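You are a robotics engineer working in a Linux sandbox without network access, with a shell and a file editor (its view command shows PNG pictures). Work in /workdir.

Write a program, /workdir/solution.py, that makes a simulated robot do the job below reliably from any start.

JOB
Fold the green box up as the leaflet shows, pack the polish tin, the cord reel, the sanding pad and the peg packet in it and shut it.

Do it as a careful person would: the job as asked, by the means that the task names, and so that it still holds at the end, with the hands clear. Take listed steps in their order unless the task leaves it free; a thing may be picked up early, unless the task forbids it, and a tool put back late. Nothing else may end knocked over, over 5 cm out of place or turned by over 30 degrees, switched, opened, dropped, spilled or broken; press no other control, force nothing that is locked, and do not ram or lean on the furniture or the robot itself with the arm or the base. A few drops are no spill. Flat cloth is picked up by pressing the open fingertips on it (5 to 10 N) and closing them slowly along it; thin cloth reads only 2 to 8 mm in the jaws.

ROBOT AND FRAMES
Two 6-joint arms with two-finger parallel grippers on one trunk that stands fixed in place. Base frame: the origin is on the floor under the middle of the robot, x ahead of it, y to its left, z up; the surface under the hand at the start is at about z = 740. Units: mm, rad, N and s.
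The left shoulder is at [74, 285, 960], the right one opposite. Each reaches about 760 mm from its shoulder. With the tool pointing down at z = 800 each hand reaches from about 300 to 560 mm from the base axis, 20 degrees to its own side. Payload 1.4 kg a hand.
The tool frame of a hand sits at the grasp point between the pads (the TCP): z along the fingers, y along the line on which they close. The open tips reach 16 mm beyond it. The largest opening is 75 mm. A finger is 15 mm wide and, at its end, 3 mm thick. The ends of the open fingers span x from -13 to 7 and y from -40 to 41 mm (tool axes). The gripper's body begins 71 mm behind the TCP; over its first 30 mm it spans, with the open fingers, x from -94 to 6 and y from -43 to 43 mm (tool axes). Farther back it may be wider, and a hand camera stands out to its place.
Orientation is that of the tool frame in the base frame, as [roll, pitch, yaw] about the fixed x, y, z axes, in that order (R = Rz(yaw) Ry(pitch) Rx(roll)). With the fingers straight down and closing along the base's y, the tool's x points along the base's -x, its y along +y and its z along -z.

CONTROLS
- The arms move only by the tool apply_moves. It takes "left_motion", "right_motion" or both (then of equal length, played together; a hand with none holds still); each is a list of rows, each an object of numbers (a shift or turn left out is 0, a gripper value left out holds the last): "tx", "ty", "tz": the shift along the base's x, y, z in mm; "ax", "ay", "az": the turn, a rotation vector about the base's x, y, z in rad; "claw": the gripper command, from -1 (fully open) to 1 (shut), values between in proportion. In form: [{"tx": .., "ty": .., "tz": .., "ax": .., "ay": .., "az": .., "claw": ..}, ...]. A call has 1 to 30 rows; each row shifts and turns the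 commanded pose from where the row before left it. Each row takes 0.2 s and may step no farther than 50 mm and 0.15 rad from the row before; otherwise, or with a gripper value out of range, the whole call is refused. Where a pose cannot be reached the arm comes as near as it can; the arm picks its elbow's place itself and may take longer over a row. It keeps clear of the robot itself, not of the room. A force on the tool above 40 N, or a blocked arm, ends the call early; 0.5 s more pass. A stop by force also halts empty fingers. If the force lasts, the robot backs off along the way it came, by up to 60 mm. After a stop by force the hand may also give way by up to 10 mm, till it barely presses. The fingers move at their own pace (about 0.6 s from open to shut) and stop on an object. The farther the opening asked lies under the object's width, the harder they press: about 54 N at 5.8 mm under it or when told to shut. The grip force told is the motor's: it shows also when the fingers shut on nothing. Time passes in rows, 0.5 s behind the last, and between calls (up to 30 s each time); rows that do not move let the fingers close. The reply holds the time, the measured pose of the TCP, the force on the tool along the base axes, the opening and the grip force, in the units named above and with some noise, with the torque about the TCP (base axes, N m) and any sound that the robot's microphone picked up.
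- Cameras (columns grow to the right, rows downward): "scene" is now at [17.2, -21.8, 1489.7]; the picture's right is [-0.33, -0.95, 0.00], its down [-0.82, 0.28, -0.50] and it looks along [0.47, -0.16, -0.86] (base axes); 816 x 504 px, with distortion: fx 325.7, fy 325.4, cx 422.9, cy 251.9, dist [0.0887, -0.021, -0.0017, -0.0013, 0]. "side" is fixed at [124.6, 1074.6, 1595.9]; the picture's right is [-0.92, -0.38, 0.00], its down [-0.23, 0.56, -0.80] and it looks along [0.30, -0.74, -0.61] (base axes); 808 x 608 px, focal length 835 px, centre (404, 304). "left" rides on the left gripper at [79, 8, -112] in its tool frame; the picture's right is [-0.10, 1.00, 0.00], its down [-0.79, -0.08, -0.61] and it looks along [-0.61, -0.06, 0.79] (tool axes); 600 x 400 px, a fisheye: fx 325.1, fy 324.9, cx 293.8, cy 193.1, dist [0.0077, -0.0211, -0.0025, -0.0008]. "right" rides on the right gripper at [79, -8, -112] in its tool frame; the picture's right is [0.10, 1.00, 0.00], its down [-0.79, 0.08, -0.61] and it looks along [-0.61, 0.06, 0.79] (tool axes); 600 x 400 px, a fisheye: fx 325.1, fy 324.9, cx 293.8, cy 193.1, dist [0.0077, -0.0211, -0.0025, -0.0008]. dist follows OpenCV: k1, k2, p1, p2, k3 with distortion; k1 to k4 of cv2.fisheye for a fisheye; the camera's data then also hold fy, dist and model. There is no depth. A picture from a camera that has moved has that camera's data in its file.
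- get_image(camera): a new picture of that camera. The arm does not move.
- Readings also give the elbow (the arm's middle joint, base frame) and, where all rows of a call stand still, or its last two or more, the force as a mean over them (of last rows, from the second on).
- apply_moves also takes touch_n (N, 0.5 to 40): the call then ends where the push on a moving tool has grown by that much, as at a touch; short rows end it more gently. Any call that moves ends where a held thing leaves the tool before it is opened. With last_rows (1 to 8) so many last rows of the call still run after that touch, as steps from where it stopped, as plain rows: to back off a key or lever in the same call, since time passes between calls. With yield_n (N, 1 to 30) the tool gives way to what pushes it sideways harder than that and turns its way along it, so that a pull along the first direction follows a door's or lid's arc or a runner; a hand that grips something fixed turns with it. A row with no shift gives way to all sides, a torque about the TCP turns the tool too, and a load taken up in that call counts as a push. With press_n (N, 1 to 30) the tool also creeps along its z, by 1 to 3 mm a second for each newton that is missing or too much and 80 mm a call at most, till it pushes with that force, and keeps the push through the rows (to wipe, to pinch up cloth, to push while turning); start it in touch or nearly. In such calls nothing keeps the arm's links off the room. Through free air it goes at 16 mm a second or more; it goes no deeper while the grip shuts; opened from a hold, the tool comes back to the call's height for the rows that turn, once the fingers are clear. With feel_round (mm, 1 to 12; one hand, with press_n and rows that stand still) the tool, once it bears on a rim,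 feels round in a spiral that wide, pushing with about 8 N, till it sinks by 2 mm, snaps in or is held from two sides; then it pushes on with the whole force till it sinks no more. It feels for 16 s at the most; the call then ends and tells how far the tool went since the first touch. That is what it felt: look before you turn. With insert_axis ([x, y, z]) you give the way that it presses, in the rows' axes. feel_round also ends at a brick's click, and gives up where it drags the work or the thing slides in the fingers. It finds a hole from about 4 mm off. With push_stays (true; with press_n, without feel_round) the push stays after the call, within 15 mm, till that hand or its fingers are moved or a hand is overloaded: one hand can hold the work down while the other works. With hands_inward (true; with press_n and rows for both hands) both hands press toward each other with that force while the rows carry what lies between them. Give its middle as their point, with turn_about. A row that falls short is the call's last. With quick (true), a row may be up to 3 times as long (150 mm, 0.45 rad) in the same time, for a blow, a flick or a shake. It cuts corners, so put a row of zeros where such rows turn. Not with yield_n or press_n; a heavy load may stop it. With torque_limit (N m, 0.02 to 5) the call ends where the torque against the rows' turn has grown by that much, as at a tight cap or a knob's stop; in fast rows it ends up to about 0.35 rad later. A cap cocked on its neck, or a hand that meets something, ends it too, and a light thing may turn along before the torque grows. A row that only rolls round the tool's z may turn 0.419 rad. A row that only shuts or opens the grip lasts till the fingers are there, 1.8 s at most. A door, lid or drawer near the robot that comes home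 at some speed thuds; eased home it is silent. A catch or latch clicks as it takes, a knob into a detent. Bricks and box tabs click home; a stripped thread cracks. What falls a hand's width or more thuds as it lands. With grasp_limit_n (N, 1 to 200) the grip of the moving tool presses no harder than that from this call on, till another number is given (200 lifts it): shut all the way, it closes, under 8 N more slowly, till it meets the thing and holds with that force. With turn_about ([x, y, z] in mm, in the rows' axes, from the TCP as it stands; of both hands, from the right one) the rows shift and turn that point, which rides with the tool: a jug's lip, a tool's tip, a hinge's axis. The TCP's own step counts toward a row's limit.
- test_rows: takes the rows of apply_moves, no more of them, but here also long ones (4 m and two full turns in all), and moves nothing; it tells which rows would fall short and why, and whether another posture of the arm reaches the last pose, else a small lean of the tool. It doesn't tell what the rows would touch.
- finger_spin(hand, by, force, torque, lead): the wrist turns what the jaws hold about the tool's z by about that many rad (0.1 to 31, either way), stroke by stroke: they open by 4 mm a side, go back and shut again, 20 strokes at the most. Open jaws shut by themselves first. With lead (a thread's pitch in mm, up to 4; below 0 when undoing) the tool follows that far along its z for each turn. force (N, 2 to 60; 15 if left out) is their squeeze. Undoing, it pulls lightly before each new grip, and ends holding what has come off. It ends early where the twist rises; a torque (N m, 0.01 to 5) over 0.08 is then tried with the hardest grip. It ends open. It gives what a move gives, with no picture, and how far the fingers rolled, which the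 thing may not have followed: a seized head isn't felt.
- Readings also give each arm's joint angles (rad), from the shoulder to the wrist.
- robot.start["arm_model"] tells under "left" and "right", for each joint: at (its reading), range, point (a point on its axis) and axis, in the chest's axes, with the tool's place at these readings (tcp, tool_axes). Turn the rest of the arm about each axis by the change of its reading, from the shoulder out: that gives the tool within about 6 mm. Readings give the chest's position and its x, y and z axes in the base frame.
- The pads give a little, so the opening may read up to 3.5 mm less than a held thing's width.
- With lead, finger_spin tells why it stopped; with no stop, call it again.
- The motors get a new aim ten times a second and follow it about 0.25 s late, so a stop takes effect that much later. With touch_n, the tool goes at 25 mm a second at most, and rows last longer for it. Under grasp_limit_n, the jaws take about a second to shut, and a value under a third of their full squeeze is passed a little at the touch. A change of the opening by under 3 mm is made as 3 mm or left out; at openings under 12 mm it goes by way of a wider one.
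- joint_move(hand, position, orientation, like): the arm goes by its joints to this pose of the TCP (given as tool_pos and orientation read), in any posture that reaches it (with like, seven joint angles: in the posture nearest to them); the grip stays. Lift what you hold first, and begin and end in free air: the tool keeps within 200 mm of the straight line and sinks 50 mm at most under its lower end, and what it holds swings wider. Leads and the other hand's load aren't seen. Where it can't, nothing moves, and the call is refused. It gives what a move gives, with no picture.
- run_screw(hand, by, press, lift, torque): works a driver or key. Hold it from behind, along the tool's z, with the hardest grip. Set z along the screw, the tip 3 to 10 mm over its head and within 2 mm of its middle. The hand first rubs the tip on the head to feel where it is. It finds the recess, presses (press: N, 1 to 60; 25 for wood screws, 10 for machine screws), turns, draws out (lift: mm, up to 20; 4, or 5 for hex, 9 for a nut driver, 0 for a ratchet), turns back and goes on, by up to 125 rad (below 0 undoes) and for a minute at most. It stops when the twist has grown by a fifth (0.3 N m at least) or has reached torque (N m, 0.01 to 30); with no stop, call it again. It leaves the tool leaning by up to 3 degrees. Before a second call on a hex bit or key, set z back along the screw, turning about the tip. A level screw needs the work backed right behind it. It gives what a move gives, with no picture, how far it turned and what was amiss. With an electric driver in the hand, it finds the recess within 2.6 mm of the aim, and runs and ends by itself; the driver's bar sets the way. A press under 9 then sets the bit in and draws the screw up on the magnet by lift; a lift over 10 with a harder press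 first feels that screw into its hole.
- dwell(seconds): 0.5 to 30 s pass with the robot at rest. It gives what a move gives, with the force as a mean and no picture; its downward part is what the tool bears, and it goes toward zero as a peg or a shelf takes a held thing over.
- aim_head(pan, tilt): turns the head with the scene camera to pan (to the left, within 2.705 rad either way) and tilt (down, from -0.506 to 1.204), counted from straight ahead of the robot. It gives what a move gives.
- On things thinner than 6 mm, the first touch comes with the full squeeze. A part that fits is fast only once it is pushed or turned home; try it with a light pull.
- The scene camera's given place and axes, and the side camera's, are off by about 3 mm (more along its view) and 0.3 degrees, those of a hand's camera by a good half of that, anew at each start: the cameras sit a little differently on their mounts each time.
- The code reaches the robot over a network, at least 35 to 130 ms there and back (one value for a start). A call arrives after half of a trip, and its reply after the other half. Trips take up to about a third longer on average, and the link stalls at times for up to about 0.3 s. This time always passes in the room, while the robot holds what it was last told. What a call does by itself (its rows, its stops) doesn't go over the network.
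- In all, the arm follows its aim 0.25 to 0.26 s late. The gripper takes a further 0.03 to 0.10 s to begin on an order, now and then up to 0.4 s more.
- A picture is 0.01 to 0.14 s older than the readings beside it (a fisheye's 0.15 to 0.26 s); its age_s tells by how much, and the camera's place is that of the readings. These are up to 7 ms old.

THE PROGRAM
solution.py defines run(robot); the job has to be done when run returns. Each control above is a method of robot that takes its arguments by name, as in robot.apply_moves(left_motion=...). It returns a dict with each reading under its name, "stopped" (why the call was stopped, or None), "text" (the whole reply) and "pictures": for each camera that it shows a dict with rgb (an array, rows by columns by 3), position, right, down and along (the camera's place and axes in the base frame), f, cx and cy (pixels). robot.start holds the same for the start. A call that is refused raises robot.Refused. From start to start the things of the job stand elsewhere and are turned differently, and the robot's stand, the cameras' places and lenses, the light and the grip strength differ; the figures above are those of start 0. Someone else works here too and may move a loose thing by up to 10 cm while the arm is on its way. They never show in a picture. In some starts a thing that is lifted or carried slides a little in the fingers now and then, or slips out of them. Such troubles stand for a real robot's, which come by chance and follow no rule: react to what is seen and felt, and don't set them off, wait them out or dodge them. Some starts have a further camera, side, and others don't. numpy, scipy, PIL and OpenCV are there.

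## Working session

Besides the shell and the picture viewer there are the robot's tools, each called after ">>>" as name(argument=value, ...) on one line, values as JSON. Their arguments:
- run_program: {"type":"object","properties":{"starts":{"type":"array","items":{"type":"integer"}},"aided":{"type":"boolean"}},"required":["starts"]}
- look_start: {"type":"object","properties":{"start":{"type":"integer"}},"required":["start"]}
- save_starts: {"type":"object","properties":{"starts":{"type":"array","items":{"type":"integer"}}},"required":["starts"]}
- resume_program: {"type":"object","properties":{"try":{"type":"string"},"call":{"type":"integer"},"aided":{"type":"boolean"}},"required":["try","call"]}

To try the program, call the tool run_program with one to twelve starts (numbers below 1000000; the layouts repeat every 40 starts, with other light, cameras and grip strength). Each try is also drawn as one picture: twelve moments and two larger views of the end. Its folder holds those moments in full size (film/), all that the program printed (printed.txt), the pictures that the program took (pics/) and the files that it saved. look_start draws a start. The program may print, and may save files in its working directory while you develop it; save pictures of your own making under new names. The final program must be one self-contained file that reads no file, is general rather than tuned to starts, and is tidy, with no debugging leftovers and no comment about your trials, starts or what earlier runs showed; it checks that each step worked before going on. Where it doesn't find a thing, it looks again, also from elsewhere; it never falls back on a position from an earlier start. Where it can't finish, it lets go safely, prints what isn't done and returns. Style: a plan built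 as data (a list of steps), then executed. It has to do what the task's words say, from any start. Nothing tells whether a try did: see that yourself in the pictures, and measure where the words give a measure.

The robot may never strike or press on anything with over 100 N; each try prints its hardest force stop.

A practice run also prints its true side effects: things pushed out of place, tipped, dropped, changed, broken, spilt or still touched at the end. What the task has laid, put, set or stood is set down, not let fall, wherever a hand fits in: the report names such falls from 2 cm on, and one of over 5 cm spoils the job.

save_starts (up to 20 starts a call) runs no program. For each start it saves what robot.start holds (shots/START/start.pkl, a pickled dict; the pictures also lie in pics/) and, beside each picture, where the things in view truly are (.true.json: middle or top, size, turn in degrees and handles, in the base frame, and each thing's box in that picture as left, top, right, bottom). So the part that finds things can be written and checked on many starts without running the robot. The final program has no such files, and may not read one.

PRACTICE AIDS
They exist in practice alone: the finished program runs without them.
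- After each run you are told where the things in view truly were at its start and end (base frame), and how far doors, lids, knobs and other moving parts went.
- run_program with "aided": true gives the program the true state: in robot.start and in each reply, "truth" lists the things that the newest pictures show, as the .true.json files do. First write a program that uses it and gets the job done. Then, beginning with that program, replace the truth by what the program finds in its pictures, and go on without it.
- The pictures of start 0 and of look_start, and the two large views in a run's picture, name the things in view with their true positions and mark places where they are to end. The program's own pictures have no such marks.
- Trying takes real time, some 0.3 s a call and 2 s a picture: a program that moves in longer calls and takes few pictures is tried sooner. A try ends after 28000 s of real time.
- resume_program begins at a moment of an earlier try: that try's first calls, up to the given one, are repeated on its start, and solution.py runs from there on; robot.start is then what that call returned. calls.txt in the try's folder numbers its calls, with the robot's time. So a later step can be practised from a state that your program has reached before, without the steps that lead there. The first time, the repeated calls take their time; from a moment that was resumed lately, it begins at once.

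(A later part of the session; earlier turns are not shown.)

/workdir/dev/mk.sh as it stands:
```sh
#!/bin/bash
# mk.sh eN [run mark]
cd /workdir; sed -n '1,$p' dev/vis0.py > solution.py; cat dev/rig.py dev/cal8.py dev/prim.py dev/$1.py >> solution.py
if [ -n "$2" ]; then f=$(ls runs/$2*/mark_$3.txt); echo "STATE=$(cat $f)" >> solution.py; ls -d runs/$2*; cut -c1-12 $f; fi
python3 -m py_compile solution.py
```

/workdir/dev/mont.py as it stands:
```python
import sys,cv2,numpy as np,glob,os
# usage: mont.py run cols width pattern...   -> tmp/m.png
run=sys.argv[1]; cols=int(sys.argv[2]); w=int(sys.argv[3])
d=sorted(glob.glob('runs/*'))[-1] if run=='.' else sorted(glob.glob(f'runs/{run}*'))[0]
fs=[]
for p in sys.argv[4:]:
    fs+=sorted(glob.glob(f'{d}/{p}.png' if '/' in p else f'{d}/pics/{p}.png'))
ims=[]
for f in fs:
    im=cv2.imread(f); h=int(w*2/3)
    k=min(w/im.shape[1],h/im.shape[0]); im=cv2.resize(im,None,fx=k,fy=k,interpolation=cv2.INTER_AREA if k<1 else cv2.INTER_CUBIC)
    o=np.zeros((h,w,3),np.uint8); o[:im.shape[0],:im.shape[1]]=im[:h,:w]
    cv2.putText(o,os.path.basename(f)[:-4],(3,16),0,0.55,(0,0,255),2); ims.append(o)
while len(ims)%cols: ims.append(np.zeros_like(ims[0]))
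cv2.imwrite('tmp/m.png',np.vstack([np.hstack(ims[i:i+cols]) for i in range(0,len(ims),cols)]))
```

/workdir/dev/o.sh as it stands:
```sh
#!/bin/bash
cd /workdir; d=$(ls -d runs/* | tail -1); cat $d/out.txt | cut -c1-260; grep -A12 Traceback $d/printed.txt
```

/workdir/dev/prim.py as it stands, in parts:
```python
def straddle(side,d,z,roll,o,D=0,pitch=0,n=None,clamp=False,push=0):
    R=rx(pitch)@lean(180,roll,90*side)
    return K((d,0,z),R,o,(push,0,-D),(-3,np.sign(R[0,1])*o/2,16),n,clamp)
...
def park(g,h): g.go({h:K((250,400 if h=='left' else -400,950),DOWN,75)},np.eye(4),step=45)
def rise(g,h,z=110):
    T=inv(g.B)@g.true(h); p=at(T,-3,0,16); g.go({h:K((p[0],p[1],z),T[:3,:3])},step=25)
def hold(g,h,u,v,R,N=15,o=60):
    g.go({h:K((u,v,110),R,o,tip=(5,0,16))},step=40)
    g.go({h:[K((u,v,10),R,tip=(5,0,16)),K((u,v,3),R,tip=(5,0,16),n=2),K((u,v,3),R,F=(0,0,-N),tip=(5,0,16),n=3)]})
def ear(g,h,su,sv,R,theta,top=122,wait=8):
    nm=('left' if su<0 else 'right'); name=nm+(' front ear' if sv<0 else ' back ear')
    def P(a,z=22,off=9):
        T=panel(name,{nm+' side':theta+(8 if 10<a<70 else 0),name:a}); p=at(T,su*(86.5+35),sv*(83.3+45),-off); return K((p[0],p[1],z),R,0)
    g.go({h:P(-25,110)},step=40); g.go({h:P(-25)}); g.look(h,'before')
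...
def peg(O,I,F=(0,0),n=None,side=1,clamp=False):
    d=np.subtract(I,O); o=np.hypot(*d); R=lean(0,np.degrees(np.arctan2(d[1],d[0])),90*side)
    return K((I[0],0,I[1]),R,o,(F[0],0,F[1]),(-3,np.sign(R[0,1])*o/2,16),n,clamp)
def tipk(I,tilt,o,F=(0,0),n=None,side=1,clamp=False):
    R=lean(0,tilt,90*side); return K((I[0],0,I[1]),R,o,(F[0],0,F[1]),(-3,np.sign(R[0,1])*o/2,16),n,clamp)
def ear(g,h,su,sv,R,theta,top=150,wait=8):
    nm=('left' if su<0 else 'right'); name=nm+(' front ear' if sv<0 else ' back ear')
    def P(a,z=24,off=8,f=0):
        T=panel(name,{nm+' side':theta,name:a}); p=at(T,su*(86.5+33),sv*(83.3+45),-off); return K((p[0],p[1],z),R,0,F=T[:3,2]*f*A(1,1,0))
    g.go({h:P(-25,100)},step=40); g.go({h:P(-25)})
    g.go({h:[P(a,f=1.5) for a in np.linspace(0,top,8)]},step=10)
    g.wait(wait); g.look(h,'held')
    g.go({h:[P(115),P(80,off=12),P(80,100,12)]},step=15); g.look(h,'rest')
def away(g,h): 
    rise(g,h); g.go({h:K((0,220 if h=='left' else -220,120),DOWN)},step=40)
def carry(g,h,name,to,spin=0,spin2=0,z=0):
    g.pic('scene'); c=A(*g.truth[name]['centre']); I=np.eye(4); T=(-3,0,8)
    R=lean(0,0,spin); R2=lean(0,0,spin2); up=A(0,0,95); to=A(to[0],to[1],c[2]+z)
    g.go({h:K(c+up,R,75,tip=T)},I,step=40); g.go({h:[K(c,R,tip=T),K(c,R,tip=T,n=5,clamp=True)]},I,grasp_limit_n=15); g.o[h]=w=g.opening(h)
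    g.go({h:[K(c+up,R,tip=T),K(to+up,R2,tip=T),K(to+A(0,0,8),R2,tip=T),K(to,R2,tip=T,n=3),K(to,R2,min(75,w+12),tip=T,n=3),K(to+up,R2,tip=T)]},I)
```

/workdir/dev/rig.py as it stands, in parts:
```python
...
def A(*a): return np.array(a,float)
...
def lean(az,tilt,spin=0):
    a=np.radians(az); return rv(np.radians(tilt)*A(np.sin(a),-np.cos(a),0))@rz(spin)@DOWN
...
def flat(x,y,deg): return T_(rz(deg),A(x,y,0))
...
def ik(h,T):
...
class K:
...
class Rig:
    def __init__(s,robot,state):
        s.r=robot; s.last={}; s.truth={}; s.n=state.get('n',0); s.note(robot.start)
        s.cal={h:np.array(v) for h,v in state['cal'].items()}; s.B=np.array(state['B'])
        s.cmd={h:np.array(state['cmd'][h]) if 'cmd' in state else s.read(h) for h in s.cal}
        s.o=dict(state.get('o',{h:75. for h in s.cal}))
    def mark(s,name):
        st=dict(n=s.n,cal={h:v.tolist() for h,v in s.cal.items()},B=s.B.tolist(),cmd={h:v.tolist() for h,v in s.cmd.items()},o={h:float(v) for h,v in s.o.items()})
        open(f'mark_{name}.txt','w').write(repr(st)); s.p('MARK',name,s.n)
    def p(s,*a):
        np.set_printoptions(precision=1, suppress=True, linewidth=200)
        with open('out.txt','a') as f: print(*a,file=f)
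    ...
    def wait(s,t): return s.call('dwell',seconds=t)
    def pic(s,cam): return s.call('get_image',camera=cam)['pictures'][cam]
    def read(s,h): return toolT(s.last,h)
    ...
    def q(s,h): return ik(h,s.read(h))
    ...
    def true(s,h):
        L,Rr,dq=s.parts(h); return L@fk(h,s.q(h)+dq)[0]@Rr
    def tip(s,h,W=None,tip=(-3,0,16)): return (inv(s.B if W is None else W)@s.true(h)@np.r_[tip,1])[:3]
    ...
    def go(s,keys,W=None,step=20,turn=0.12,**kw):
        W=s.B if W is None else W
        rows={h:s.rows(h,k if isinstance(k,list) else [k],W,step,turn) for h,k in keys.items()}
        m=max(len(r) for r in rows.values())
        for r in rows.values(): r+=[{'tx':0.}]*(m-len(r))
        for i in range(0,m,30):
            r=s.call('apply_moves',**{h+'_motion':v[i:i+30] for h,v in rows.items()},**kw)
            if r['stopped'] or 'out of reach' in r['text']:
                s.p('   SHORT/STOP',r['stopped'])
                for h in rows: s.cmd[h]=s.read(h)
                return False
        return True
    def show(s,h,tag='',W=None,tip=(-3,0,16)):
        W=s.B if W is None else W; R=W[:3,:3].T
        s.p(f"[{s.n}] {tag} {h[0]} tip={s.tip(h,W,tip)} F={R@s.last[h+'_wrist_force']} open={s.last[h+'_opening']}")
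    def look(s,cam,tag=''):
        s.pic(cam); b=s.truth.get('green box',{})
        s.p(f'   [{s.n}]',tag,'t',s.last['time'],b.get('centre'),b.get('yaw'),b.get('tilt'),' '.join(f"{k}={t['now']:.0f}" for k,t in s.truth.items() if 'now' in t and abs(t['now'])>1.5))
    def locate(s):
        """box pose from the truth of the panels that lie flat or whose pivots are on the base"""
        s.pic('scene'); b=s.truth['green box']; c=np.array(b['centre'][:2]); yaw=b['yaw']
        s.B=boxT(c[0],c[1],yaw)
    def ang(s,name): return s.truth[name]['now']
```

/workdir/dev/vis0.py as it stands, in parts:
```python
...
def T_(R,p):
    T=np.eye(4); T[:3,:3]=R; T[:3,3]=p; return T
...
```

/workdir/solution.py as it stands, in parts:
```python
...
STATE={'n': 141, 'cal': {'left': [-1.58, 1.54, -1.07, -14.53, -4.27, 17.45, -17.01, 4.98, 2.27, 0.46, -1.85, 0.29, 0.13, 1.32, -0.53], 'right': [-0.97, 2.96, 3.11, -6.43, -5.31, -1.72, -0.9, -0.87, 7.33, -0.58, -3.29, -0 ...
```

>>> resume_program(try="029_start8", call=141, aided=true)

```text
start 8: the program ran to its end; ended at 268 s after 26 calls; force stops 0; side effects: kit box roll is still touched; kit box inner is still touched; picture: runs/030_start8/film.png
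truly, at the start (base frame, mm): green box middle [384.0, -27.0, 741.0], turned 3.0 degrees; polish tin middle [382.0, -286.0, 750.0], turned 178.0 degrees; green box inside top [384.0, -25.0, 743.0], turned 3.0 degrees; cord reel middle [547.0, -278.0, 751.0], turned 79.0 degrees; sanding pad middle [291.0, -368.0, 750.0], turned -25.0 degrees; peg packet middle [245.0, -227.0, 750.0], turned 78.0 degrees; green box left side middle [274.0, -32.0, 741.0], turned to 0.0 degrees (shut 90.0, open 0.0); green box left back ear middle [269.0, 78.0, 741.0], turned to 0.0 degrees (shut 90.0, open 0.0); green box left front ear middle [280.0, -145.0, 741.0], turned to -0.0 degrees (shut 90.0, open 0.0); green box back wall middle [379.0, 84.0, 741.0], turned to -0.0 degrees (shut 90.0, open 0.0); green box front wall middle [390.0, -138.0, 741.0], turned to -0.0 degrees (shut 90.0, open 0.0); green box wall top middle [391.0, -165.0, 741.0], turned to -0.0 degrees (shut 90.0, open 0.0); green box left lid wing middle [273.0, 187.0, 741.0], turned to 0.0 degrees (shut 90.0, open 0.0); green box inner wall middle [393.0, -192.0, 741.0], turned to 0.0 degrees (shut 90.0, open 0.0); green box right side middle [495.0, -21.0, 741.0], turned to 0.0 degrees (shut 90.0, open 0.0); green box lid middle [374.0, 189.0, 741.0], turned to 0.0 degrees (shut 90.0, open 0.0)
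truly, at the end (base frame, mm): green box middle [375.0, -21.0, 742.0], turned 4.0 degrees; polish tin middle [419.0, -419.0, 750.0], turned 179.0 degrees; green box inside top [375.0, -20.0, 743.0], turned 4.0 degrees; cord reel middle [547.0, -278.0, 751.0], turned 79.0 degrees; sanding pad middle [291.0, -368.0, 750.0], turned -25.0 degrees; peg packet middle [245.0, -227.0, 750.0], turned 78.0 degrees; green box inner wall middle [386.0, -164.0, 768.0], turned to 76.0 degrees (shut 90.0, open 0.0); green box wall top middle [385.0, -159.0, 744.0], turned to 8.2 degrees (shut 90.0, open 0.0); green box front wall middle [383.0, -132.0, 743.0], turned to 1.5 degrees (shut 90.0, open 0.0); green box left front ear middle [307.0, -110.0, 778.0], turned to 89.8 degrees (shut 90.0, open 0.0); green box right front ear middle [451.0, -100.0, 775.0], turned to 87.5 degrees (shut 90.0, open 0.0); green box lid middle [358.0, 194.0, 742.0], turned to -0.0 degrees (shut 90.0, open 0.0); green box right lid wing middle [458.0, 205.0, 742.0], turned to 0.1 degrees (shut 90.0, open 0.0); green box lid flap middle [350.0, 295.0, 742.0], turned to 0.0 degrees (shut 90.0, open 0.0); green box back wall middle [366.0, 89.0, 742.0], turned to 0.1 degrees (shut 90.0, open 0.0); green box left lid wing middle [258.0, 190.0, 743.0], turned to 0.0 degrees (shut 90.0, open 0.0)
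truly, parts that move: green box left side turns from 90 (shut) to 0 (open) degrees: 0 at the start, 0 to 58.3 on the way, 58.3 at the end; green box left back ear turns from 90 (shut) to 0 (open) degrees: 0 at the start, 0 to 91 on the way, 91 at the end; green box left front ear turns from 90 (shut) to 0 (open) degrees: -0 at the start, -0 to 90.2 on the way, 89.8 at the end; green box back wall turns from 90 (shut) to 0 (open) degrees: -0 at the start, -0 to 0.1 on the way, 0.1 at the end; green box front wall turns from 90 (shut) to 0 (open) degrees: -0 at the start, -0.3 to 1.5 on the way, 1.5 at the end; green box wall top turns from 90 (shut) to 0 (open) degrees: -0 at the start, -0 to 9.7 on the way, 8.2 at the end; green box left lid wing turns from 90 (shut) to 0 (open) degrees: 0 at the start, 0 to 0 on the way, 0 at the end; green box inner wall turns from 90 (shut) to 0 (open) degrees: 0 at the start, 0 to 76.2 on the way, 76 at the end
```

```bash
cd /workdir; dev/o.sh | sed 's/left front ear.*//'
```

```text
[143] down r tip=[-18.12  -0.71  -1.11] F=[ 0.8  -1.46 18.9 ] open=74.7
   [144]  t 248.8 [377.0, -25.0, 741.0] 4.0 0 inner wall=7 
[145] clamp r tip=[-14.8  -0.2  -1.2] F=[ 0.2 -2.6 18.8] open=65.7
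   [146]  t 250.0 [377.0, -28.0, 741.0] 4.0 0 inner wall=7 
[147] rolled r tip=[-11.7   0.2  13.5] F=[-1.3  1.  17.5] open=48.3
   [148]  t 252.4 [377.0, -22.0, 742.0] 4.0 0 inner wall=29 wall top=10 
[149] back r tip=[-29.2  -0.    0.4] F=[-3.8 -1.3 20.1] open=74.4
   [150]  t 254.9 [377.0, -22.0, 742.0] 4.0 0 inner wall=12 
[151] clamp2 r tip=[-18.4   0.3  -0.5] F=[-2.7 -0.1 19.6] open=51.9
   [152]  t 256.4 [377.0, -22.0, 742.0] 4.0 0 inner wall=12 
[153] w0 r tip=[-16.7   0.8   0.6] F=[-2.7  0.4 19.1] open=45.3
   [154]  t 257.8 [377.0, -22.0, 742.0] 4.0 0 inner wall=16 
[155] w1 r tip=[-16.9   1.4   2.8] F=[-2.4 -2.  22.8] open=42.3
   [156]  t 259.3 [377.0, -22.0, 742.0] 4.0 0 inner wall=23 
[157] w2 r tip=[-16.7   1.8   1.1] F=[-3.1 -1.6 19.5] open=41.1
   [158]  t 261.2 [377.0, -22.0, 742.0] 4.0 0 inner wall=24 
[159] w3 r tip=[-15.2   2.4   3.1] F=[-3.4 -2.7 23.5] open=36.9
   [160]  t 262.7 [377.0, -22.0, 742.0] 4.0 0 inner wall=34 
[161] w4 r tip=[-14.6   4.4   1.9] F=[-4.   2.9 19.6] open=35.1
   [162]  t 264.1 [377.0, -22.0, 742.0] 4.0 0 inner wall=36 
[163] w5 r tip=[-8.1  4.7  1.8] F=[-3.6  0.6 24.6] open=24.3
   [164]  t 265.7 [377.0, -22.0, 742.0] 4.0 0 inner wall=54 wall top=3 
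  [165] TEXT stopped in row 4 (right hand): the held thing left the tool; the commanded pose is now the measured one
   SHORT/STOP stopped in row 4 (right hand): the held thing left the tool; the commanded pose is now the measured one
[165] w6 r tip=[4.9 7.6 5.4] F=[ 0.8 -2.   0.7] open=2.4
   [166]  t 267.8 [374.0, -21.0, 742.0] 4.0 0 inner wall=76 wall top=8 
MARK p 167
```

```bash
cd /workdir; cat > dev/e16.py <<'E'
def run(robot):
    g=Rig(robot,STATE); h='right'; side=sd=-1
    W=g.B@flat(0,-141.4,90); W=W@flat(g.tip(h,W)[0],g.tip(h,W)[1],0)
    def S(*a,**k): return straddle(side,*a,**k)
    def go(*keys,**kw): return g.go({h:list(keys)},W,**kw)
    def log(tag,tip=(-3,0,16)): g.show(h,tag,W,tip); g.look(h)
    go(S(1.4,3,0,2.8,8,n=3,clamp=True),grasp_limit_n=200); go(S(1.4,4,35,2.8,8,n=6,clamp=True)); g.wait(5); log('over')
    g.o[h]=3; go(S(1.4,4,0,2.8,5,n=4,clamp=True),S(1.4,3,0,40,3,n=4),S(1.4,75,0,40)); away(g,h); g.locate(); log('rest')
    hold(g,'left',0,35,lean(-90,35,-90),N=18,o=30); g.mark('q')
    W=g.B@flat(0,-86.5,90)
    def go(*keys,**kw):
        g.go({h:list(keys)},W,**kw); k=keys[-1]; log(str(k.p[[0,2]]),k.tip)
    g.go({h:tipk((-115,80),55,0,side=sd)},W,step=40)
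    go(tipk((-105,8),55,0,side=sd))
    go(tipk((-68,14),55,0,side=sd),step=8)
    go(tipk((-48,32),55,0,side=sd),step=8)
    go(tipk((-22,42),55,0,side=sd),step=8)
    go(tipk((-2,40),55,0,(2,0),side=sd),step=8); g.pic('side')
    go(peg((-3,40),(30,78),(2,0),side=sd),step=8); g.pic('side')
    g.mark('f')
    go(peg((-2,32),(38,54),(2,-3),side=sd),step=8); g.pic('side')
    go(peg((-2,24),(31,32),(2,-3),side=sd),step=8); g.pic('side')
    go(peg((-2,18),(20,20),(2,-2),side=sd),step=8); g.pic('side')
    go(peg((-2,14),(8,14),(0,0),side=sd,n=3),peg((-2,14),(8,14),(0,0),side=sd,n=4,clamp=True),grasp_limit_n=30)
    g.o[h]=9
    go(peg((-15,14),(21,14),side=sd,n=4),peg((-15,90),(21,90),side=sd))
    away(g,'right'); away(g,'left'); g.locate(); g.look(h); g.pic('side'); g.mark('g')
E
dev/mk.sh e16 030 p
```

```text
runs/030_start8
{'n': 167, '
```

>>> resume_program(try="030_start8", call=167, aided=true)

```text
start 8: the program ran to its end; ended at 317 s after 46 calls; force stops 0; side effects: none; picture: runs/031_start8/film.png
truly, at the start (base frame, mm): green box middle [384.0, -27.0, 741.0], turned 3.0 degrees; polish tin middle [382.0, -286.0, 750.0], turned 178.0 degrees; green box inside top [384.0, -25.0, 743.0], turned 3.0 degrees; cord reel middle [547.0, -278.0, 751.0], turned 79.0 degrees; sanding pad middle [291.0, -368.0, 750.0], turned -25.0 degrees; peg packet middle [245.0, -227.0, 750.0], turned 78.0 degrees; green box left side middle [274.0, -32.0, 741.0], turned to 0.0 degrees (shut 90.0, open 0.0); green box left back ear middle [269.0, 78.0, 741.0], turned to 0.0 degrees (shut 90.0, open 0.0); green box left front ear middle [280.0, -145.0, 741.0], turned to -0.0 degrees (shut 90.0, open 0.0); green box back wall middle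 [379.0, 84.0, 741.0], turned to -0.0 degrees (shut 90.0, open 0.0); green box front wall middle [390.0, -138.0, 741.0], turned to -0.0 degrees (shut 90.0, open 0.0); green box wall top middle [391.0, -165.0, 741.0], turned to -0.0 degrees (shut 90.0, open 0.0); green box left lid wing middle [273.0, 187.0, 741.0], turned to 0.0 degrees (shut 90.0, open 0.0); green box inner wall middle [393.0, -192.0, 741.0], turned to 0.0 degrees (shut 90.0, open 0.0); green box right side middle [495.0, -21.0, 741.0], turned to 0.0 degrees (shut 90.0, open 0.0); green box lid middle [374.0, 189.0, 741.0], turned to 0.0 degrees (shut 90.0, open 0.0)
truly, at the end (base frame, mm): green box middle [362.0, -16.0, 741.0], turned 5.0 degrees; polish tin middle [419.0, -419.0, 750.0], turned 179.0 degrees; green box inside top [362.0, -14.0, 743.0], turned 5.0 degrees; cord reel middle [547.0, -278.0, 751.0], turned 79.0 degrees; sanding pad middle [291.0, -368.0, 750.0], turned -25.0 degrees; peg packet middle [245.0, -227.0, 750.0], turned 78.0 degrees; green box inner wall middle [374.0, -164.0, 766.0], turned to 53.4 degrees (shut 90.0, open 0.0); green box lid middle [345.0, 200.0, 742.0], turned to -0.0 degrees (shut 90.0, open 0.0); green box wall top middle [373.0, -153.0, 743.0], turned to 17.4 degrees (shut 90.0, open 0.0); green box right lid wing middle [445.0, 211.0, 742.0], turned to 0.1 degrees (shut 90.0, open 0.0); green box back wall middle [353.0, 95.0, 742.0], turned to 0.0 degrees (shut 90.0, open 0.0); green box left lid wing middle [245.0, 195.0, 742.0], turned to 0.1 degrees (shut 90.0, open 0.0); green box lid flap middle [337.0, 300.0, 741.0], turned to 0.0 degrees (shut 90.0, open 0.0); green box front wall middle [371.0, -126.0, 742.0], turned to 0.0 degrees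 (shut 90.0, open 0.0); green box right back ear middle [427.0, 73.0, 774.0], turned to 89.0 degrees (shut 90.0, open 0.0); green box left back ear middle [280.0, 61.0, 776.0], turned to 90.4 degrees (shut 90.0, open 0.0)
truly, parts that move: green box left side turns from 90 (shut) to 0 (open) degrees: 0 at the start, 0 to 58.3 on the way, 58.3 at the end; green box left back ear turns from 90 (shut) to 0 (open) degrees: 0 at the start, 0 to 90.4 on the way, 90.4 at the end; green box left front ear turns from 90 (shut) to 0 (open) degrees: -0 at the start, -0 to 90.2 on the way, 89.7 at the end; green box back wall turns from 90 (shut) to 0 (open) degrees: -0 at the start, -0 to 0.1 on the way, 0 at the end; green box front wall turns from 90 (shut) to 0 (open) degrees: -0 at the start, -0.3 to 9.9 on the way, 0 at the end; green box wall top turns from 90 (shut) to 0 (open) degrees: -0 at the start, -0 to 35.8 on the way, 17.4 at the end; green box left lid wing turns from 90 (shut) to 0 (open) degrees: 0 at the start, 0 to 0.1 on the way, 0.1 at the end; green box inner wall turns from 90 (shut) to 0 (open) degrees: 0 at the start, 0 to 90 on the way, 53.4 at the end
```

```bash
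cd /workdir; dev/o.sh | sed 's/right back ear=[0-9]* //;s/left back ear=[0-9]* //'
```

```text
[170] over r tip=[0.94 2.03 5.12] F=[ 0.99 -1.57 10.2 ] open=2.1
   [171]  t 276.4 [372.0, -23.0, 742.0] 4.0 0 inner wall=88 wall top=36 left front ear=90 right front ear=111 left side=58 right side=66
[175] rest r tip=[-86.9  -9.9 113. ] F=[ 1.5 -4.6  0.2] open=39.6
   [176]  t 281.6 [368.0, -21.0, 742.0] 5.0 0 inner wall=50 wall top=15 left front ear=90 right front ear=88 left side=58 right side=66 right back ear=89
MARK q 178
[180] [-105.    8.] r tip=[-109.4   -4.1    2.3] F=[0.2 1.5 2.6] open=0.0
   [181]  t 292.3 [368.0, -22.0, 741.0] 5.0 0 inner wall=50 wall top=15 left front ear=90 right front ear=88 left side=58 right side=66 left back ear=90
[182] [-68.  14.] r tip=[-72.4  -3.8   6.2] F=[-0.2 -1.6 -0.2] open=0.0
   [183]  t 293.9 [368.0, -22.0, 741.0] 5.0 0 inner wall=50 wall top=15 left front ear=90 right front ear=88 left side=58 right side=66 left back ear=90
[184] [-48.  32.] r tip=[-56.8  -3.   21.8] F=[-2.7 -1.1 -0.9] open=0.0
   [185]  t 295.3 [368.0, -22.0, 741.0] 5.0 0 inner wall=56 wall top=20 front wall=4 left front ear=90 right front ear=88 left side=58 right side=66 left back ear=90
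[186] [-22.  42.] r tip=[-36.4  -6.5  32.5] F=[-4.9 -1.4 -0.6] open=0.0
   [187]  t 296.8 [368.0, -22.0, 741.0] 5.0 0 inner wall=88 wall top=33 front wall=10 left front ear=90 right front ear=88 left side=58 right side=66 left back ear=90
[188] [-2. 40.] r tip=[-3.5 -1.2 36.6] F=[-2.2 -2.9 -0.4] open=0.0
   [189]  t 298.3 [369.0, -22.0, 741.0] 5.0 0 inner wall=90 wall top=24 left front ear=90 right front ear=88 left side=58 right side=66 left back ear=90
[191] [30. 78.] r tip=[29.3 -0.1 73.1] F=[-1.3  1.7  0.5] open=50.1
   [192]  t 299.8 [369.0, -22.0, 741.0] 5.0 0 inner wall=87 wall top=23 front wall=2 left front ear=90 right front ear=88 left side=58 right side=66 left back ear=90
MARK f 193
[194] [38. 54.] r tip=[35.5  3.2 42.7] F=[0.  1.3 0.3] open=47.1
   [195]  t 301.3 [369.0, -22.0, 741.0] 5.0 0 inner wall=54 wall top=17 left front ear=90 right front ear=88 left side=58 right side=66 left back ear=90
[197] [31. 32.] r tip=[30.4 -0.3 22.5] F=[-0.7  4.   1. ] open=34.2
   [198]  t 302.6 [369.0, -22.0, 741.0] 5.0 0 inner wall=54 wall top=17 left front ear=90 right front ear=88 left side=58 right side=66 left back ear=90
[200] [20. 20.] r tip=[23.1 -3.2 13.7] F=[0.  1.2 0.1] open=22.2
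   [201]  t 304.2 [369.0, -22.0, 741.0] 5.0 0 inner wall=54 wall top=17 left front ear=90 right front ear=88 left side=58 right side=66 left back ear=90
[203] [ 8. 14.] r tip=[ 4.1 -4.8 11.3] F=[ 0.1 -0.   0.9] open=0.0
   [204]  t 306.9 [369.0, -22.0, 741.0] 5.0 0 inner wall=54 wall top=17 left front ear=90 right front ear=85 left side=58 right side=66 left back ear=90
[205] [21. 90.] r tip=[16.7 -2.6 81.4] F=[-0.6  0.2 -1.3] open=36.0
   [206]  t 309.3 [369.0, -22.0, 741.0] 5.0 0 inner wall=54 wall top=17 left front ear=90 right front ear=85 left side=58 right side=67 left back ear=90
   [212]  t 316.9 [362.0, -16.0, 741.0] 5.0 0 inner wall=53 wall top=17 left front ear=90 right front ear=85 left side=58 right side=67 left back ear=90
MARK g 213
```

```bash
cd /workdir; python3 - <<'E'
import re
s=open('dev/rig.py').read()
s=s.replace("""            if r['stopped'] or 'out of reach' in r['text']:""","""            if i+30>=m:
                with open('sag.txt','a') as f:
                    for h in rows: print(s.n,h,*ik(h,s.cmd[h]).round(4),*s.q(h).round(4),*r[h+'_wrist_force'],int(bool(r['stopped'])),file=f)
            if r['stopped'] or 'out of reach' in r['text']:""")
s=s.replace("""        rows={h:s.rows(h,k if isinstance(k,list) else [k],W,step,turn) for h,k in keys.items()}""","""        keys={h:k if isinstance(k,list) else [k] for h,k in keys.items()}
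        rows={h:s.rows(h,k,W,step,turn) for h,k in keys.items()}
        for h,k in keys.items(): s.key[h]=(W@T_(k[-1].R,k[-1].p),k[-1].tip)""")
s=s.replace("s.r=robot; s.last={};","s.r=robot; s.key={h:(np.array(a),np.array(b)) for h,(a,b) in state.get('key',{}).items()}; s.last={};")
s=s.replace("st=dict(n=s.n,","st=dict(key={h:(a.tolist(),b.tolist()) for h,(a,b) in s.key.items()},n=s.n,")
open('dev/rig.py','w').write(s)
s=open('dev/prim.py').read()
s+='''
def rise(g,h,z=110):
    T,tip=g.key[h] if h in g.key else (g.true(h),A(0,0,0)); p=T[:3,3]
    g.go({h:[K(p+A(0,0,4),T[:3,:3],tip=tip,n=3),K((p[0],p[1],max(p[2],740+z)),T[:3,:3],tip=tip)]},np.eye(4),step=25)
def chain(a1,a2,a3):
    P=A(0,1.4)
    for L,a in ((48.1,a1),(6.8,a1+a2)): P=P+L*A(-np.cos(np.radians(a)),np.sin(np.radians(a)))
    return P
'''
open('dev/prim.py','w').write(s)
E
cat > dev/e17.py <<'E'
def run(robot):
    g=Rig(robot,STATE); h='right'; side=sd=-1
    W=g.B@flat(0,-141.4,90); W=W@flat(g.tip(h,W)[0],g.tip(h,W)[1],0)
    def S(*a,**k): return straddle(side,*a,**k)
    def go(*keys,**kw): return g.go({h:list(keys)},W,**kw)
    def log(tag,tip=(-3,0,16)): g.show(h,tag,W,tip); g.look(h)
    go(S(1.4,3,0,2.8,8,n=3,clamp=True),grasp_limit_n=200); go(S(1.4,4,35,2.8,8,n=6,clamp=True)); g.wait(5); log('over')
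    go(S(1.4,4,0,2.8,5,n=4,clamp=True)); g.o[h]=3
    g.locate(); log('back')
    hold(g,'left',0,35,lean(-90,35,-90),N=18,o=30); g.mark('q')
    W=g.B@flat(0,-86.5,90)
    def C(a1,t,F=0):
        P=chain(a1,10,0); a=np.radians(a1)
        k=straddle(side,P[0]+1.4,P[1]+2,t,2.8,n=3,clamp=True); k.F=F*A(np.sin(a),0,np.cos(a)); return k
    for a1,t in ((20,0),(40,5),(60,15),(80,30)): go(C(a1,t,3)); log(f'C{a1}')
    g.pic('side'); g.wait(3)
    go(C(60,15),C(42,10)); log('lower')
    P=chain(42,10,0); go(straddle(side,P[0]+15,P[1]+2,10,30,n=3),straddle(side,P[0]+25,P[1]+62,10,30)); log('rest'); g.mark('r')
    def go(*keys,**kw):
        g.go({h:list(keys)},W,**kw); k=keys[-1]; log(str(k.p[[0,2]]),k.tip)
    g.go({h:tipk((-95,100),55,0,side=sd)},W,step=40)
    go(tipk((-70,14),55,0,side=sd))
    go(tipk((-25,16),55,0,side=sd),step=8)
    go(tipk((-2,32),55,0,(3,0),side=sd),step=8); g.pic('side')
    go(peg((-3,40),(30,80),(3,0),side=sd),step=8); g.pic('side')
    g.mark('f')
    go(peg((-2,32),(38,56),(3,-3),side=sd),step=8); g.pic('side')
    go(peg((-2,26),(31,34),(3,-3),side=sd),step=8); g.pic('side')
    go(peg((-2,20),(20,22),(2,-2),side=sd),step=8); g.pic('side')
    go(peg((-2,16),(8,16),(0,0),side=sd,n=3),peg((-2,16),(8,16),(0,0),side=sd,n=4,clamp=True),grasp_limit_n=30)
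    g.o[h]=9
    go(peg((-15,16),(21,16),side=sd,n=4),peg((-15,90),(21,90),side=sd))
    away(g,'right'); away(g,'left'); g.locate(); g.look(h); g.pic('side'); g.mark('g')
E
dev/mk.sh e17 030 p
```

```text
runs/030_start8
{'n': 167, '
```

>>> resume_program(try="030_start8", call=167, aided=true)

```text
start 8: the program ran to its end; ended at 324 s after 54 calls; force stops 0; side effects: none; picture: runs/032_start8/film.png
truly, at the start (base frame, mm): green box middle [384.0, -27.0, 741.0], turned 3.0 degrees; polish tin middle [382.0, -286.0, 750.0], turned 178.0 degrees; green box inside top [384.0, -25.0, 743.0], turned 3.0 degrees; cord reel middle [547.0, -278.0, 751.0], turned 79.0 degrees; sanding pad middle [291.0, -368.0, 750.0], turned -25.0 degrees; peg packet middle [245.0, -227.0, 750.0], turned 78.0 degrees; green box left side middle [274.0, -32.0, 741.0], turned to 0.0 degrees (shut 90.0, open 0.0); green box left back ear middle [269.0, 78.0, 741.0], turned to 0.0 degrees (shut 90.0, open 0.0); green box left front ear middle [280.0, -145.0, 741.0], turned to -0.0 degrees (shut 90.0, open 0.0); green box back wall middle [379.0, 84.0, 741.0], turned to -0.0 degrees (shut 90.0, open 0.0); green box front wall middle [390.0, -138.0, 741.0], turned to -0.0 degrees (shut 90.0, open 0.0); green box wall top middle [391.0, -165.0, 741.0], turned to -0.0 degrees (shut 90.0, open 0.0); green box left lid wing middle [273.0, 187.0, 741.0], turned to 0.0 degrees (shut 90.0, open 0.0); green box inner wall middle [393.0, -192.0, 741.0], turned to 0.0 degrees (shut 90.0, open 0.0); green box right side middle [495.0, -21.0, 741.0], turned to 0.0 degrees (shut 90.0, open 0.0); green box lid middle [374.0, 189.0, 741.0], turned to 0.0 degrees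 (shut 90.0, open 0.0)
truly, at the end (base frame, mm): green box middle [370.0, -23.0, 741.0], turned 5.0 degrees; polish tin middle [419.0, -419.0, 750.0], turned 179.0 degrees; green box inside top [370.0, -22.0, 743.0], turned 5.0 degrees; cord reel middle [547.0, -278.0, 751.0], turned 79.0 degrees; sanding pad middle [291.0, -368.0, 750.0], turned -25.0 degrees; peg packet middle [245.0, -227.0, 750.0], turned 78.0 degrees; green box lid middle [351.0, 192.0, 742.0], turned to -0.3 degrees (shut 90.0, open 0.0); green box inner wall middle [378.0, -122.0, 808.0], turned to 50.9 degrees (shut 90.0, open 0.0); green box wall top middle [380.0, -136.0, 786.0], turned to 18.2 degrees (shut 90.0, open 0.0); green box front wall middle [378.0, -122.0, 762.0], turned to 58.0 degrees (shut 90.0, open 0.0); green box left lid wing middle [251.0, 187.0, 742.0], turned to 0.1 degrees (shut 90.0, open 0.0); green box lid flap middle [343.0, 293.0, 742.0], turned to 0.0 degrees (shut 90.0, open 0.0); green box right lid wing middle [451.0, 204.0, 742.0], turned to 0.1 degrees (shut 90.0, open 0.0); green box back wall middle [360.0, 87.0, 742.0], turned to 0.2 degrees (shut 90.0, open 0.0); green box left back ear middle [290.0, 53.0, 775.0], turned to 90.4 degrees (shut 90.0, open 0.0); green box left front ear middle [306.0, -112.0, 776.0], turned to 90.3 degrees (shut 90.0, open 0.0)
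truly, parts that move: green box left side turns from 90 (shut) to 0 (open) degrees: 0 at the start, 0 to 70.7 on the way, 63.8 at the end; green box left back ear turns from 90 (shut) to 0 (open) degrees: 0 at the start, 0 to 90.4 on the way, 90.4 at the end; green box left front ear turns from 90 (shut) to 0 (open) degrees: -0 at the start, -0 to 142.4 on the way, 90.3 at the end; green box back wall turns from 90 (shut) to 0 (open) degrees: -0 at the start, -0 to 0.3 on the way, 0.2 at the end; green box front wall turns from 90 (shut) to 0 (open) degrees: -0 at the start, -0.3 to 102.5 on the way, 58 at the end; green box wall top turns from 90 (shut) to 0 (open) degrees: -0 at the start, -0 to 35.8 on the way, 18.2 at the end; green box left lid wing turns from 90 (shut) to 0 (open) degrees: 0 at the start, 0 to 0.1 on the way, 0.1 at the end; green box inner wall turns from 90 (shut) to 0 (open) degrees: 0 at the start, 0 to 88.5 on the way, 50.9 at the end
```

```bash
cd /workdir; dev/o.sh | sed 's/right back ear=[0-9]* //;s/left back ear=[0-9]* //;s/front ear/fe/g'
```

```text
[170] over r tip=[0.94 2.03 5.12] F=[ 0.99 -1.57 10.2 ] open=2.1
   [171]  t 276.4 [372.0, -23.0, 742.0] 4.0 0 inner wall=88 wall top=36 left fe=90 right fe=111 left side=58 right side=66
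[173] back r tip=[-1.6  2.3  3. ] F=[ 0.9 -4.2  7.4] open=2.1
   [174]  t 278.1 [369.0, -23.0, 742.0] 5.0 0 inner wall=74 wall top=16 left fe=90 right fe=88 left side=58 right side=66
MARK q 176
[177] C20 r tip=[-51.8   3.1  16. ] F=[ 1.4 -4.  -4.3] open=2.1
   [178]  t 285.7 [369.0, -23.0, 741.0] 5.0 0 inner wall=58 wall top=19 front wall=13 left fe=90 right fe=88 left side=58 right side=66 left back ear=90
[179] C40 r tip=[-42.8   3.4  32.9] F=[-3.1  5.1 -3.2] open=2.1
   [180]  t 286.9 [369.0, -23.0, 741.0] 5.0 0 inner wall=44 wall top=19 front wall=32 left fe=90 right fe=88 left side=58 right side=66 left back ear=90
[181] C60 r tip=[-29.9   3.2  46.2] F=[-3.7  2.  -2.3] open=2.1
   [182]  t 288.1 [369.0, -23.0, 741.0] 5.0 0 inner wall=36 wall top=17 front wall=52 left fe=90 right fe=88 left side=58 right side=66 left back ear=90
  [183] TEXT the right forearm leant on something, up to 6 N
[183] C80 r tip=[-14.7   2.8  54.5] F=[-8.5  8.1 -1.9] open=2.1
   [184]  t 289.3 [370.0, -23.0, 741.0] 5.0 0 inner wall=34 wall top=15 front wall=71 left fe=90 right fe=88 left side=58 right side=66 left back ear=90
  [186] TEXT the right forearm leant on something, up to 5 N
[187] lower r tip=[-43.5   1.   35.6] F=[ 2.4 -6.1 -1.4] open=2.1
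   [188]  t 294.8 [370.0, -23.0, 741.0] 5.0 0 inner wall=49 wall top=16 front wall=36 left fe=90 right fe=88 left side=58 right side=66 left back ear=90
[189] rest r tip=[-32.9  -3.1  95.4] F=[-0.6  2.6  0. ] open=30.0
   [190]  t 297.5 [370.0, -23.0, 741.0] 5.0 0 inner wall=49 wall top=16 front wall=36 left fe=90 right fe=88 left side=58 right side=66 left back ear=90
MARK r 190
[192] [-70.  14.] r tip=[-74.5  -3.4   9.1] F=[-0.   0.8  1.2] open=0.0
   [193]  t 301.7 [370.0, -23.0, 741.0] 5.0 0 inner wall=49 wall top=16 front wall=36 left fe=90 right fe=88 left side=58 right side=66 left back ear=90
[194] [-25.  16.] r tip=[-28.2  -1.8   8.7] F=[-0.6 -0.2 -0.3] open=0.0
   [195]  t 303.5 [370.0, -23.0, 741.0] 5.0 0 inner wall=49 wall top=16 front wall=36 left fe=90 right fe=88 left side=58 right side=66 left back ear=90
[196] [-2. 32.] r tip=[-9.4 -2.1 20.7] F=[-4.6 -0.6 -1.6] open=0.0
   [197]  t 305.1 [370.0, -23.0, 741.0] 5.0 0 inner wall=49 wall top=16 front wall=66 left fe=90 right fe=88 left side=58 right side=66 left back ear=90
[199] [30. 80.] r tip=[30.3 -3.2 74.6] F=[-0.7  1.2  0.2] open=52.2
   [200]  t 306.8 [370.0, -23.0, 741.0] 5.0 0 inner wall=49 wall top=18 front wall=84 left fe=100 right fe=97 left side=62 right side=66 left back ear=90
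MARK f 201
[202] [38. 56.] r tip=[43.3 -3.3 61.9] F=[-2.9  0.5  5.6] open=46.5
   [203]  t 308.1 [370.0, -23.0, 741.0] 5.0 0 inner wall=50 wall top=18 front wall=99 left fe=124 right fe=121 left side=68 right side=71 left back ear=90
[205] [31. 34.] r tip=[40.6 -3.8 56.5] F=[-5.1  3.4 13. ] open=34.2
   [206]  t 309.4 [370.0, -23.0, 741.0] 5.0 0 inner wall=52 wall top=20 front wall=101 left fe=130 right fe=132 left side=71 right side=70 left back ear=90
[208] [20. 22.] r tip=[33.8 -4.1 53.8] F=[-5.4  4.1 18.3] open=21.9
   [209]  t 310.5 [370.0, -23.0, 741.0] 5.0 0 inner wall=51 wall top=22 front wall=102 left fe=138 right fe=137 left side=70 right side=71 left back ear=90
[211] [ 8. 16.] r tip=[21.6 -5.7 52.5] F=[-0.5  1.4 18.8] open=0.0
   [212]  t 313.0 [370.0, -23.0, 741.0] 5.0 0 inner wall=48 wall top=26 front wall=102 left fe=142 right fe=142 left side=70 right side=70 left back ear=90
[213] [21. 90.] r tip=[17.3 -0.8 82.1] F=[-0.1 -0.4 -1.2] open=36.3
   [214]  t 315.4 [370.0, -23.0, 741.0] 5.0 0 inner wall=52 wall top=19 front wall=71 left fe=91 right fe=88 left side=64 right side=67 left back ear=90
   [220]  t 324.0 [370.0, -23.0, 741.0] 5.0 0 inner wall=51 wall top=18 front wall=58 left fe=90 right fe=88 left side=64 right side=67 left back ear=90
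MARK g 221
```

```bash
cd /workdir; ls runs/032_start8/pics | grep right.png | tr '\n' ' '; python3 - <<'E'
import glob,os
fs=sorted(glob.glob('runs/032_start8/pics/*_right.png'))
print([os.path.basename(f)[:-4] for f in fs[-8:-2]])
os.system('python3 dev/mont.py 032 3 500 '+' '.join(os.path.basename(f)[:-4] for f in fs[-8:-2]))
E
```

```text
206_right.png 209_right.png 213_right.png 215_right.png 217_right.png 219_right.png 224_right.png 226_right.png 229_right.png 231_right.png 233_right.png 236_right.png 239_right.png 243_right.png 246_right.png 249_right.png 251_right.png 257_right.png ['233_right', '236_right', '239_right', '243_right', '246_right', '249_right']
```

View /workdir/tmp/m.png

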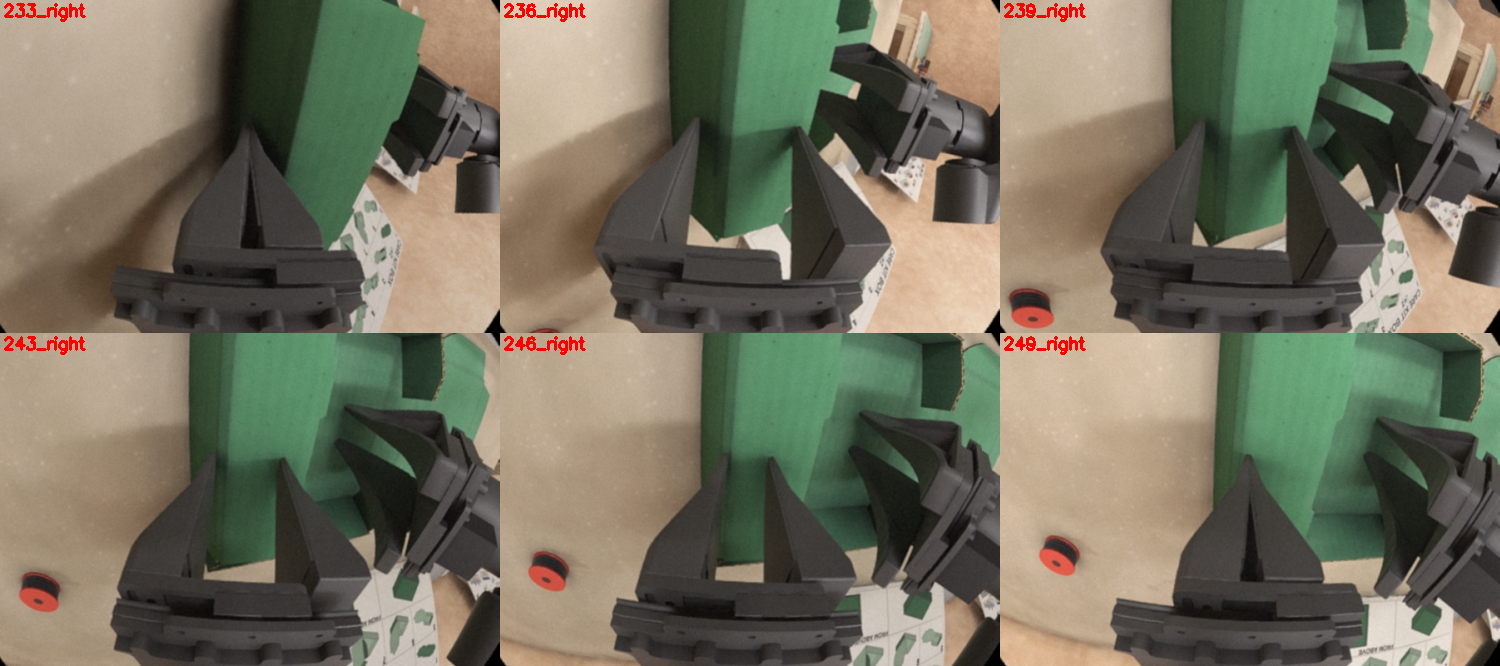

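```bash
cd /workdir; cat >> dev/prim.py <<'E'
def sweep(g,h,W,R,name,r=32,start=40,top=175,wait=1,k=0.2,rest=60,push=4):
    def P(a,f=0,off=4.5,dz=0):
        t=np.radians(a); n=A(np.sin(t),0,np.cos(t))
        return K(A(-r*np.cos(t),0,1.4+r*np.sin(t)+dz)-off*n,W[:3,:3].T@g.B[:3,:3]@R,0,F=f*n)
    def f(a): return 1+max(0,k*np.radians(a-max(rest,.55*a))/r*1000)
    g.go({h:P(start,off=10,dz=75)},W,step=40); g.go({h:P(start,off=10)},W)
    for part in np.array_split(np.linspace(start+10,top,12),3):
        g.go({h:[P(a,f(a)+(push if a>top-1 else 0)) for a in part]},W,step=8); g.show(h,f'{part[-1]:.0f}',W); g.pic(h); g.p('    ',name,g.ang(name))
    if wait: g.wait(wait)
    g.go({h:[P(a,f) for a,f in ((150,3),(125,1),(100,0),(75,0))]+[P(75,dz=60)]},W,step=12); g.look(h,'rest')
E
cat > dev/e18.py <<'E'
def run(robot):
    g=Rig(robot,STATE)
    carry(g,'right','polish tin',(420,-420)); away(g,'right'); g.locate()
    hold(g,'left',0,45,lean(-90,35,-90),N=20,o=20)
    sweep(g,'right',g.B@flat(-86.5,-25,0),lean(90,30,90),'left side')
    sweep(g,'right',g.B@flat(86.5,-25,180),lean(90,30,90),'right side')
    g.mark('s'); g.pic('side')
    for su,nm in ((-1,'left side'),(1,'right side')): ear(g,'right',su,-1,lean(90,35,90),90)
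    away(g,'right'); away(g,'left'); g.locate(); g.mark('d')
    hold(g,'right',0,-45,lean(90,25,90),o=30)
    for su in (-1,1): ear(g,'left',su,1,lean(-90,35,-90),90)
    away(g,'left'); away(g,'right'); g.locate(); g.pic('side'); g.look('scene'); g.mark('e')
E
dev/mk.sh e18 021 b
```

```text
runs/021_start8
{'n': 69, 'c
```

>>> resume_program(try="021_start8", call=69, aided=true)

```text
start 8: the program ran to its end; ended at 262 s after 74 calls; force stops 0; side effects: none; picture: runs/033_start8/film.png
truly, at the start (base frame, mm): green box middle [384.0, -27.0, 741.0], turned 3.0 degrees; polish tin middle [382.0, -286.0, 750.0], turned 178.0 degrees; green box inside top [384.0, -25.0, 743.0], turned 3.0 degrees; cord reel middle [547.0, -278.0, 751.0], turned 79.0 degrees; sanding pad middle [291.0, -368.0, 750.0], turned -25.0 degrees; peg packet middle [245.0, -227.0, 750.0], turned 78.0 degrees; green box left side middle [274.0, -32.0, 741.0], turned to 0.0 degrees (shut 90.0, open 0.0); green box left back ear middle [269.0, 78.0, 741.0], turned to 0.0 degrees (shut 90.0, open 0.0); green box left front ear middle [280.0, -145.0, 741.0], turned to -0.0 degrees (shut 90.0, open 0.0); green box back wall middle [379.0, 84.0, 741.0], turned to -0.0 degrees (shut 90.0, open 0.0); green box front wall middle [390.0, -138.0, 741.0], turned to -0.0 degrees (shut 90.0, open 0.0); green box wall top middle [391.0, -165.0, 741.0], turned to -0.0 degrees (shut 90.0, open 0.0); green box left lid wing middle [273.0, 187.0, 741.0], turned to 0.0 degrees (shut 90.0, open 0.0); green box inner wall middle [393.0, -192.0, 741.0], turned to 0.0 degrees (shut 90.0, open 0.0); green box right side middle [495.0, -21.0, 741.0], turned to 0.0 degrees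 (shut 90.0, open 0.0); green box lid middle [374.0, 189.0, 741.0], turned to 0.0 degrees (shut 90.0, open 0.0)
truly, at the end (base frame, mm): green box middle [381.0, -32.0, 741.0], turned 3.0 degrees; polish tin middle [420.0, -422.0, 750.0], turned 178.0 degrees; green box inside top [381.0, -31.0, 743.0], turned 3.0 degrees; cord reel middle [547.0, -278.0, 751.0], turned 79.0 degrees; sanding pad middle [291.0, -368.0, 750.0], turned -25.0 degrees; peg packet middle [245.0, -227.0, 750.0], turned 78.0 degrees; green box lid middle [368.0, 184.0, 742.0], turned to -0.3 degrees (shut 90.0, open 0.0); green box inner wall middle [391.0, -197.0, 742.0], turned to -0.0 degrees (shut 90.0, open 0.0); green box wall top middle [389.0, -170.0, 742.0], turned to 0.2 degrees (shut 90.0, open 0.0); green box left lid wing middle [268.0, 181.0, 742.0], turned to 0.0 degrees (shut 90.0, open 0.0); green box lid flap middle [362.0, 284.0, 742.0], turned to 0.0 degrees (shut 90.0, open 0.0); green box right lid wing middle [469.0, 193.0, 742.0], turned to 0.0 degrees (shut 90.0, open 0.0); green box back wall middle [374.0, 78.0, 742.0], turned to 0.2 degrees (shut 90.0, open 0.0); green box front wall middle [387.0, -143.0, 742.0], turned to 0.4 degrees (shut 90.0, open 0.0); green box right back ear middle [446.0, 58.0, 774.0], turned to 83.0 degrees (shut 90.0, open 0.0); green box right front ear middle [454.0, -114.0, 774.0], turned to 85.1 degrees (shut 90.0, open 0.0)
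truly, parts that move: green box left side turns from 90 (shut) to 0 (open) degrees: 0 at the start, 0 to 158.1 on the way, 81.6 at the end; green box left back ear turns from 90 (shut) to 0 (open) degrees: 0 at the start, -68.9 to 0 on the way, -33.6 at the end; green box left front ear turns from 90 (shut) to 0 (open) degrees: -0 at the start, -68.9 to 0.1 on the way, -33.5 at the end; green box back wall turns from 90 (shut) to 0 (open) degrees: -0 at the start, -0 to 0.4 on the way, 0.2 at the end; green box front wall turns from 90 (shut) to 0 (open) degrees: -0 at the start, -0 to 0.8 on the way, 0.4 at the end; green box wall top turns from 90 (shut) to 0 (open) degrees: -0 at the start, -0 to 0.2 on the way, 0.2 at the end; green box left lid wing turns from 90 (shut) to 0 (open) degrees: 0 at the start, 0 to 0 on the way, 0 at the end; green box inner wall turns from 90 (shut) to 0 (open) degrees: 0 at the start, 0 to 0 on the way, -0 at the end
```

```bash
cd /workdir; sed -i "s/| cut -c1-260/| sed 's,front ear,fe,g;s,back ear,be,g;s,left ,L,g;s,right ,R,g' | cut -c1-220/" dev/o.sh; dev/o.sh
```

```text
[81] 84 r tip=[-1.8  -1.13 34.38] F=[-4.19 -1.21 -2.  ] open=0.3
     Lside 97.0
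[83] 130 r tip=[16.2 -2.8 28.4] F=[-8.1 -1.4  2.3] open=0.0
     Lside 130.6
[85] 175 r tip=[20.2 -1.5 20.5] F=[-6.3 -4.6 27.6] open=0.0
     Lside 148.2
   [89] rest t 142.1 [382.0, -31.0, 741.0] 4.0 0 Rside=69 Lside=87 Lfe=-33 Lbe=-33
[92] 84 r tip=[ 0.8  1.9 26.4] F=[3.6 2.3 0.7] open=0.3
     Rside 101.6
[94] 130 r tip=[13.   1.7 23.5] F=[-7.4 -1.2  2.1] open=0.0
     Rside 126.4
[96] 175 r tip=[3.8 0.9 9.2] F=[-2.4 -0.1 10.2] open=0.0
     Rside 115.6
   [100] rest t 158.1 [381.0, -32.0, 741.0] 3.0 0 Rside=74 Lside=87 Lfe=-33 Lbe=-33
MARK s 100
   [106] held t 173.9 [381.0, -32.0, 741.0] 3.0 0 Rside=74 Lside=82 Lfe=-34 Lbe=-33
   [108] rest t 176.9 [381.0, -32.0, 741.0] 3.0 0 Rside=74 Lside=82 Lfe=-34 Lbe=-33
   [113] held t 192.3 [381.0, -32.0, 741.0] 3.0 0 Rside=72 Rfe=144 Lside=82 Lfe=-34 Lbe=-33
   [115] rest t 195.3 [381.0, -32.0, 741.0] 3.0 0 Rside=72 Rfe=85 Lside=82 Lfe=-34 Lbe=-33
MARK d 120
   [127] held t 230.0 [381.0, -32.0, 741.0] 3.0 0 Rside=72 Rfe=85 Lside=82 Lfe=-34 Lbe=-34
   [129] rest t 233.0 [381.0, -32.0, 741.0] 3.0 0 Rside=72 Rfe=85 Lside=82 Lfe=-34 Lbe=-34
   [134] held t 248.5 [381.0, -32.0, 741.0] 3.0 0 Rside=69 Rfe=85 Rbe=140 Lside=82 Lfe=-34 Lbe=-34
   [136] rest t 251.5 [381.0, -32.0, 741.0] 3.0 0 Rside=69 Rfe=85 Rbe=83 Lside=82 Lfe=-34 Lbe=-34
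   [143]  t 261.9 [381.0, -32.0, 741.0] 3.0 0 Rside=69 Rfe=85 Rbe=83 Lside=82 Lfe=-34 Lbe=-34
MARK e 143
```

```bash
cd /workdir; python3 - <<'E'
import glob,os,json
fs=sorted(glob.glob('runs/033_start8/pics/*_right.png'))
n=[os.path.basename(f)[:-4] for f in fs[:8]];print(n)
os.system('python3 dev/mont.py 033 3 500 '+' '.join(n[:3]+n[4:7]))
E
grep -v "^ *$" runs/033_start8/printed.txt | tail -5 | cut -c1-2500
```

```text
['083_right', '100_right', '102_right', '104_right', '108_right', '112_right', '115_right', '117_right']
```

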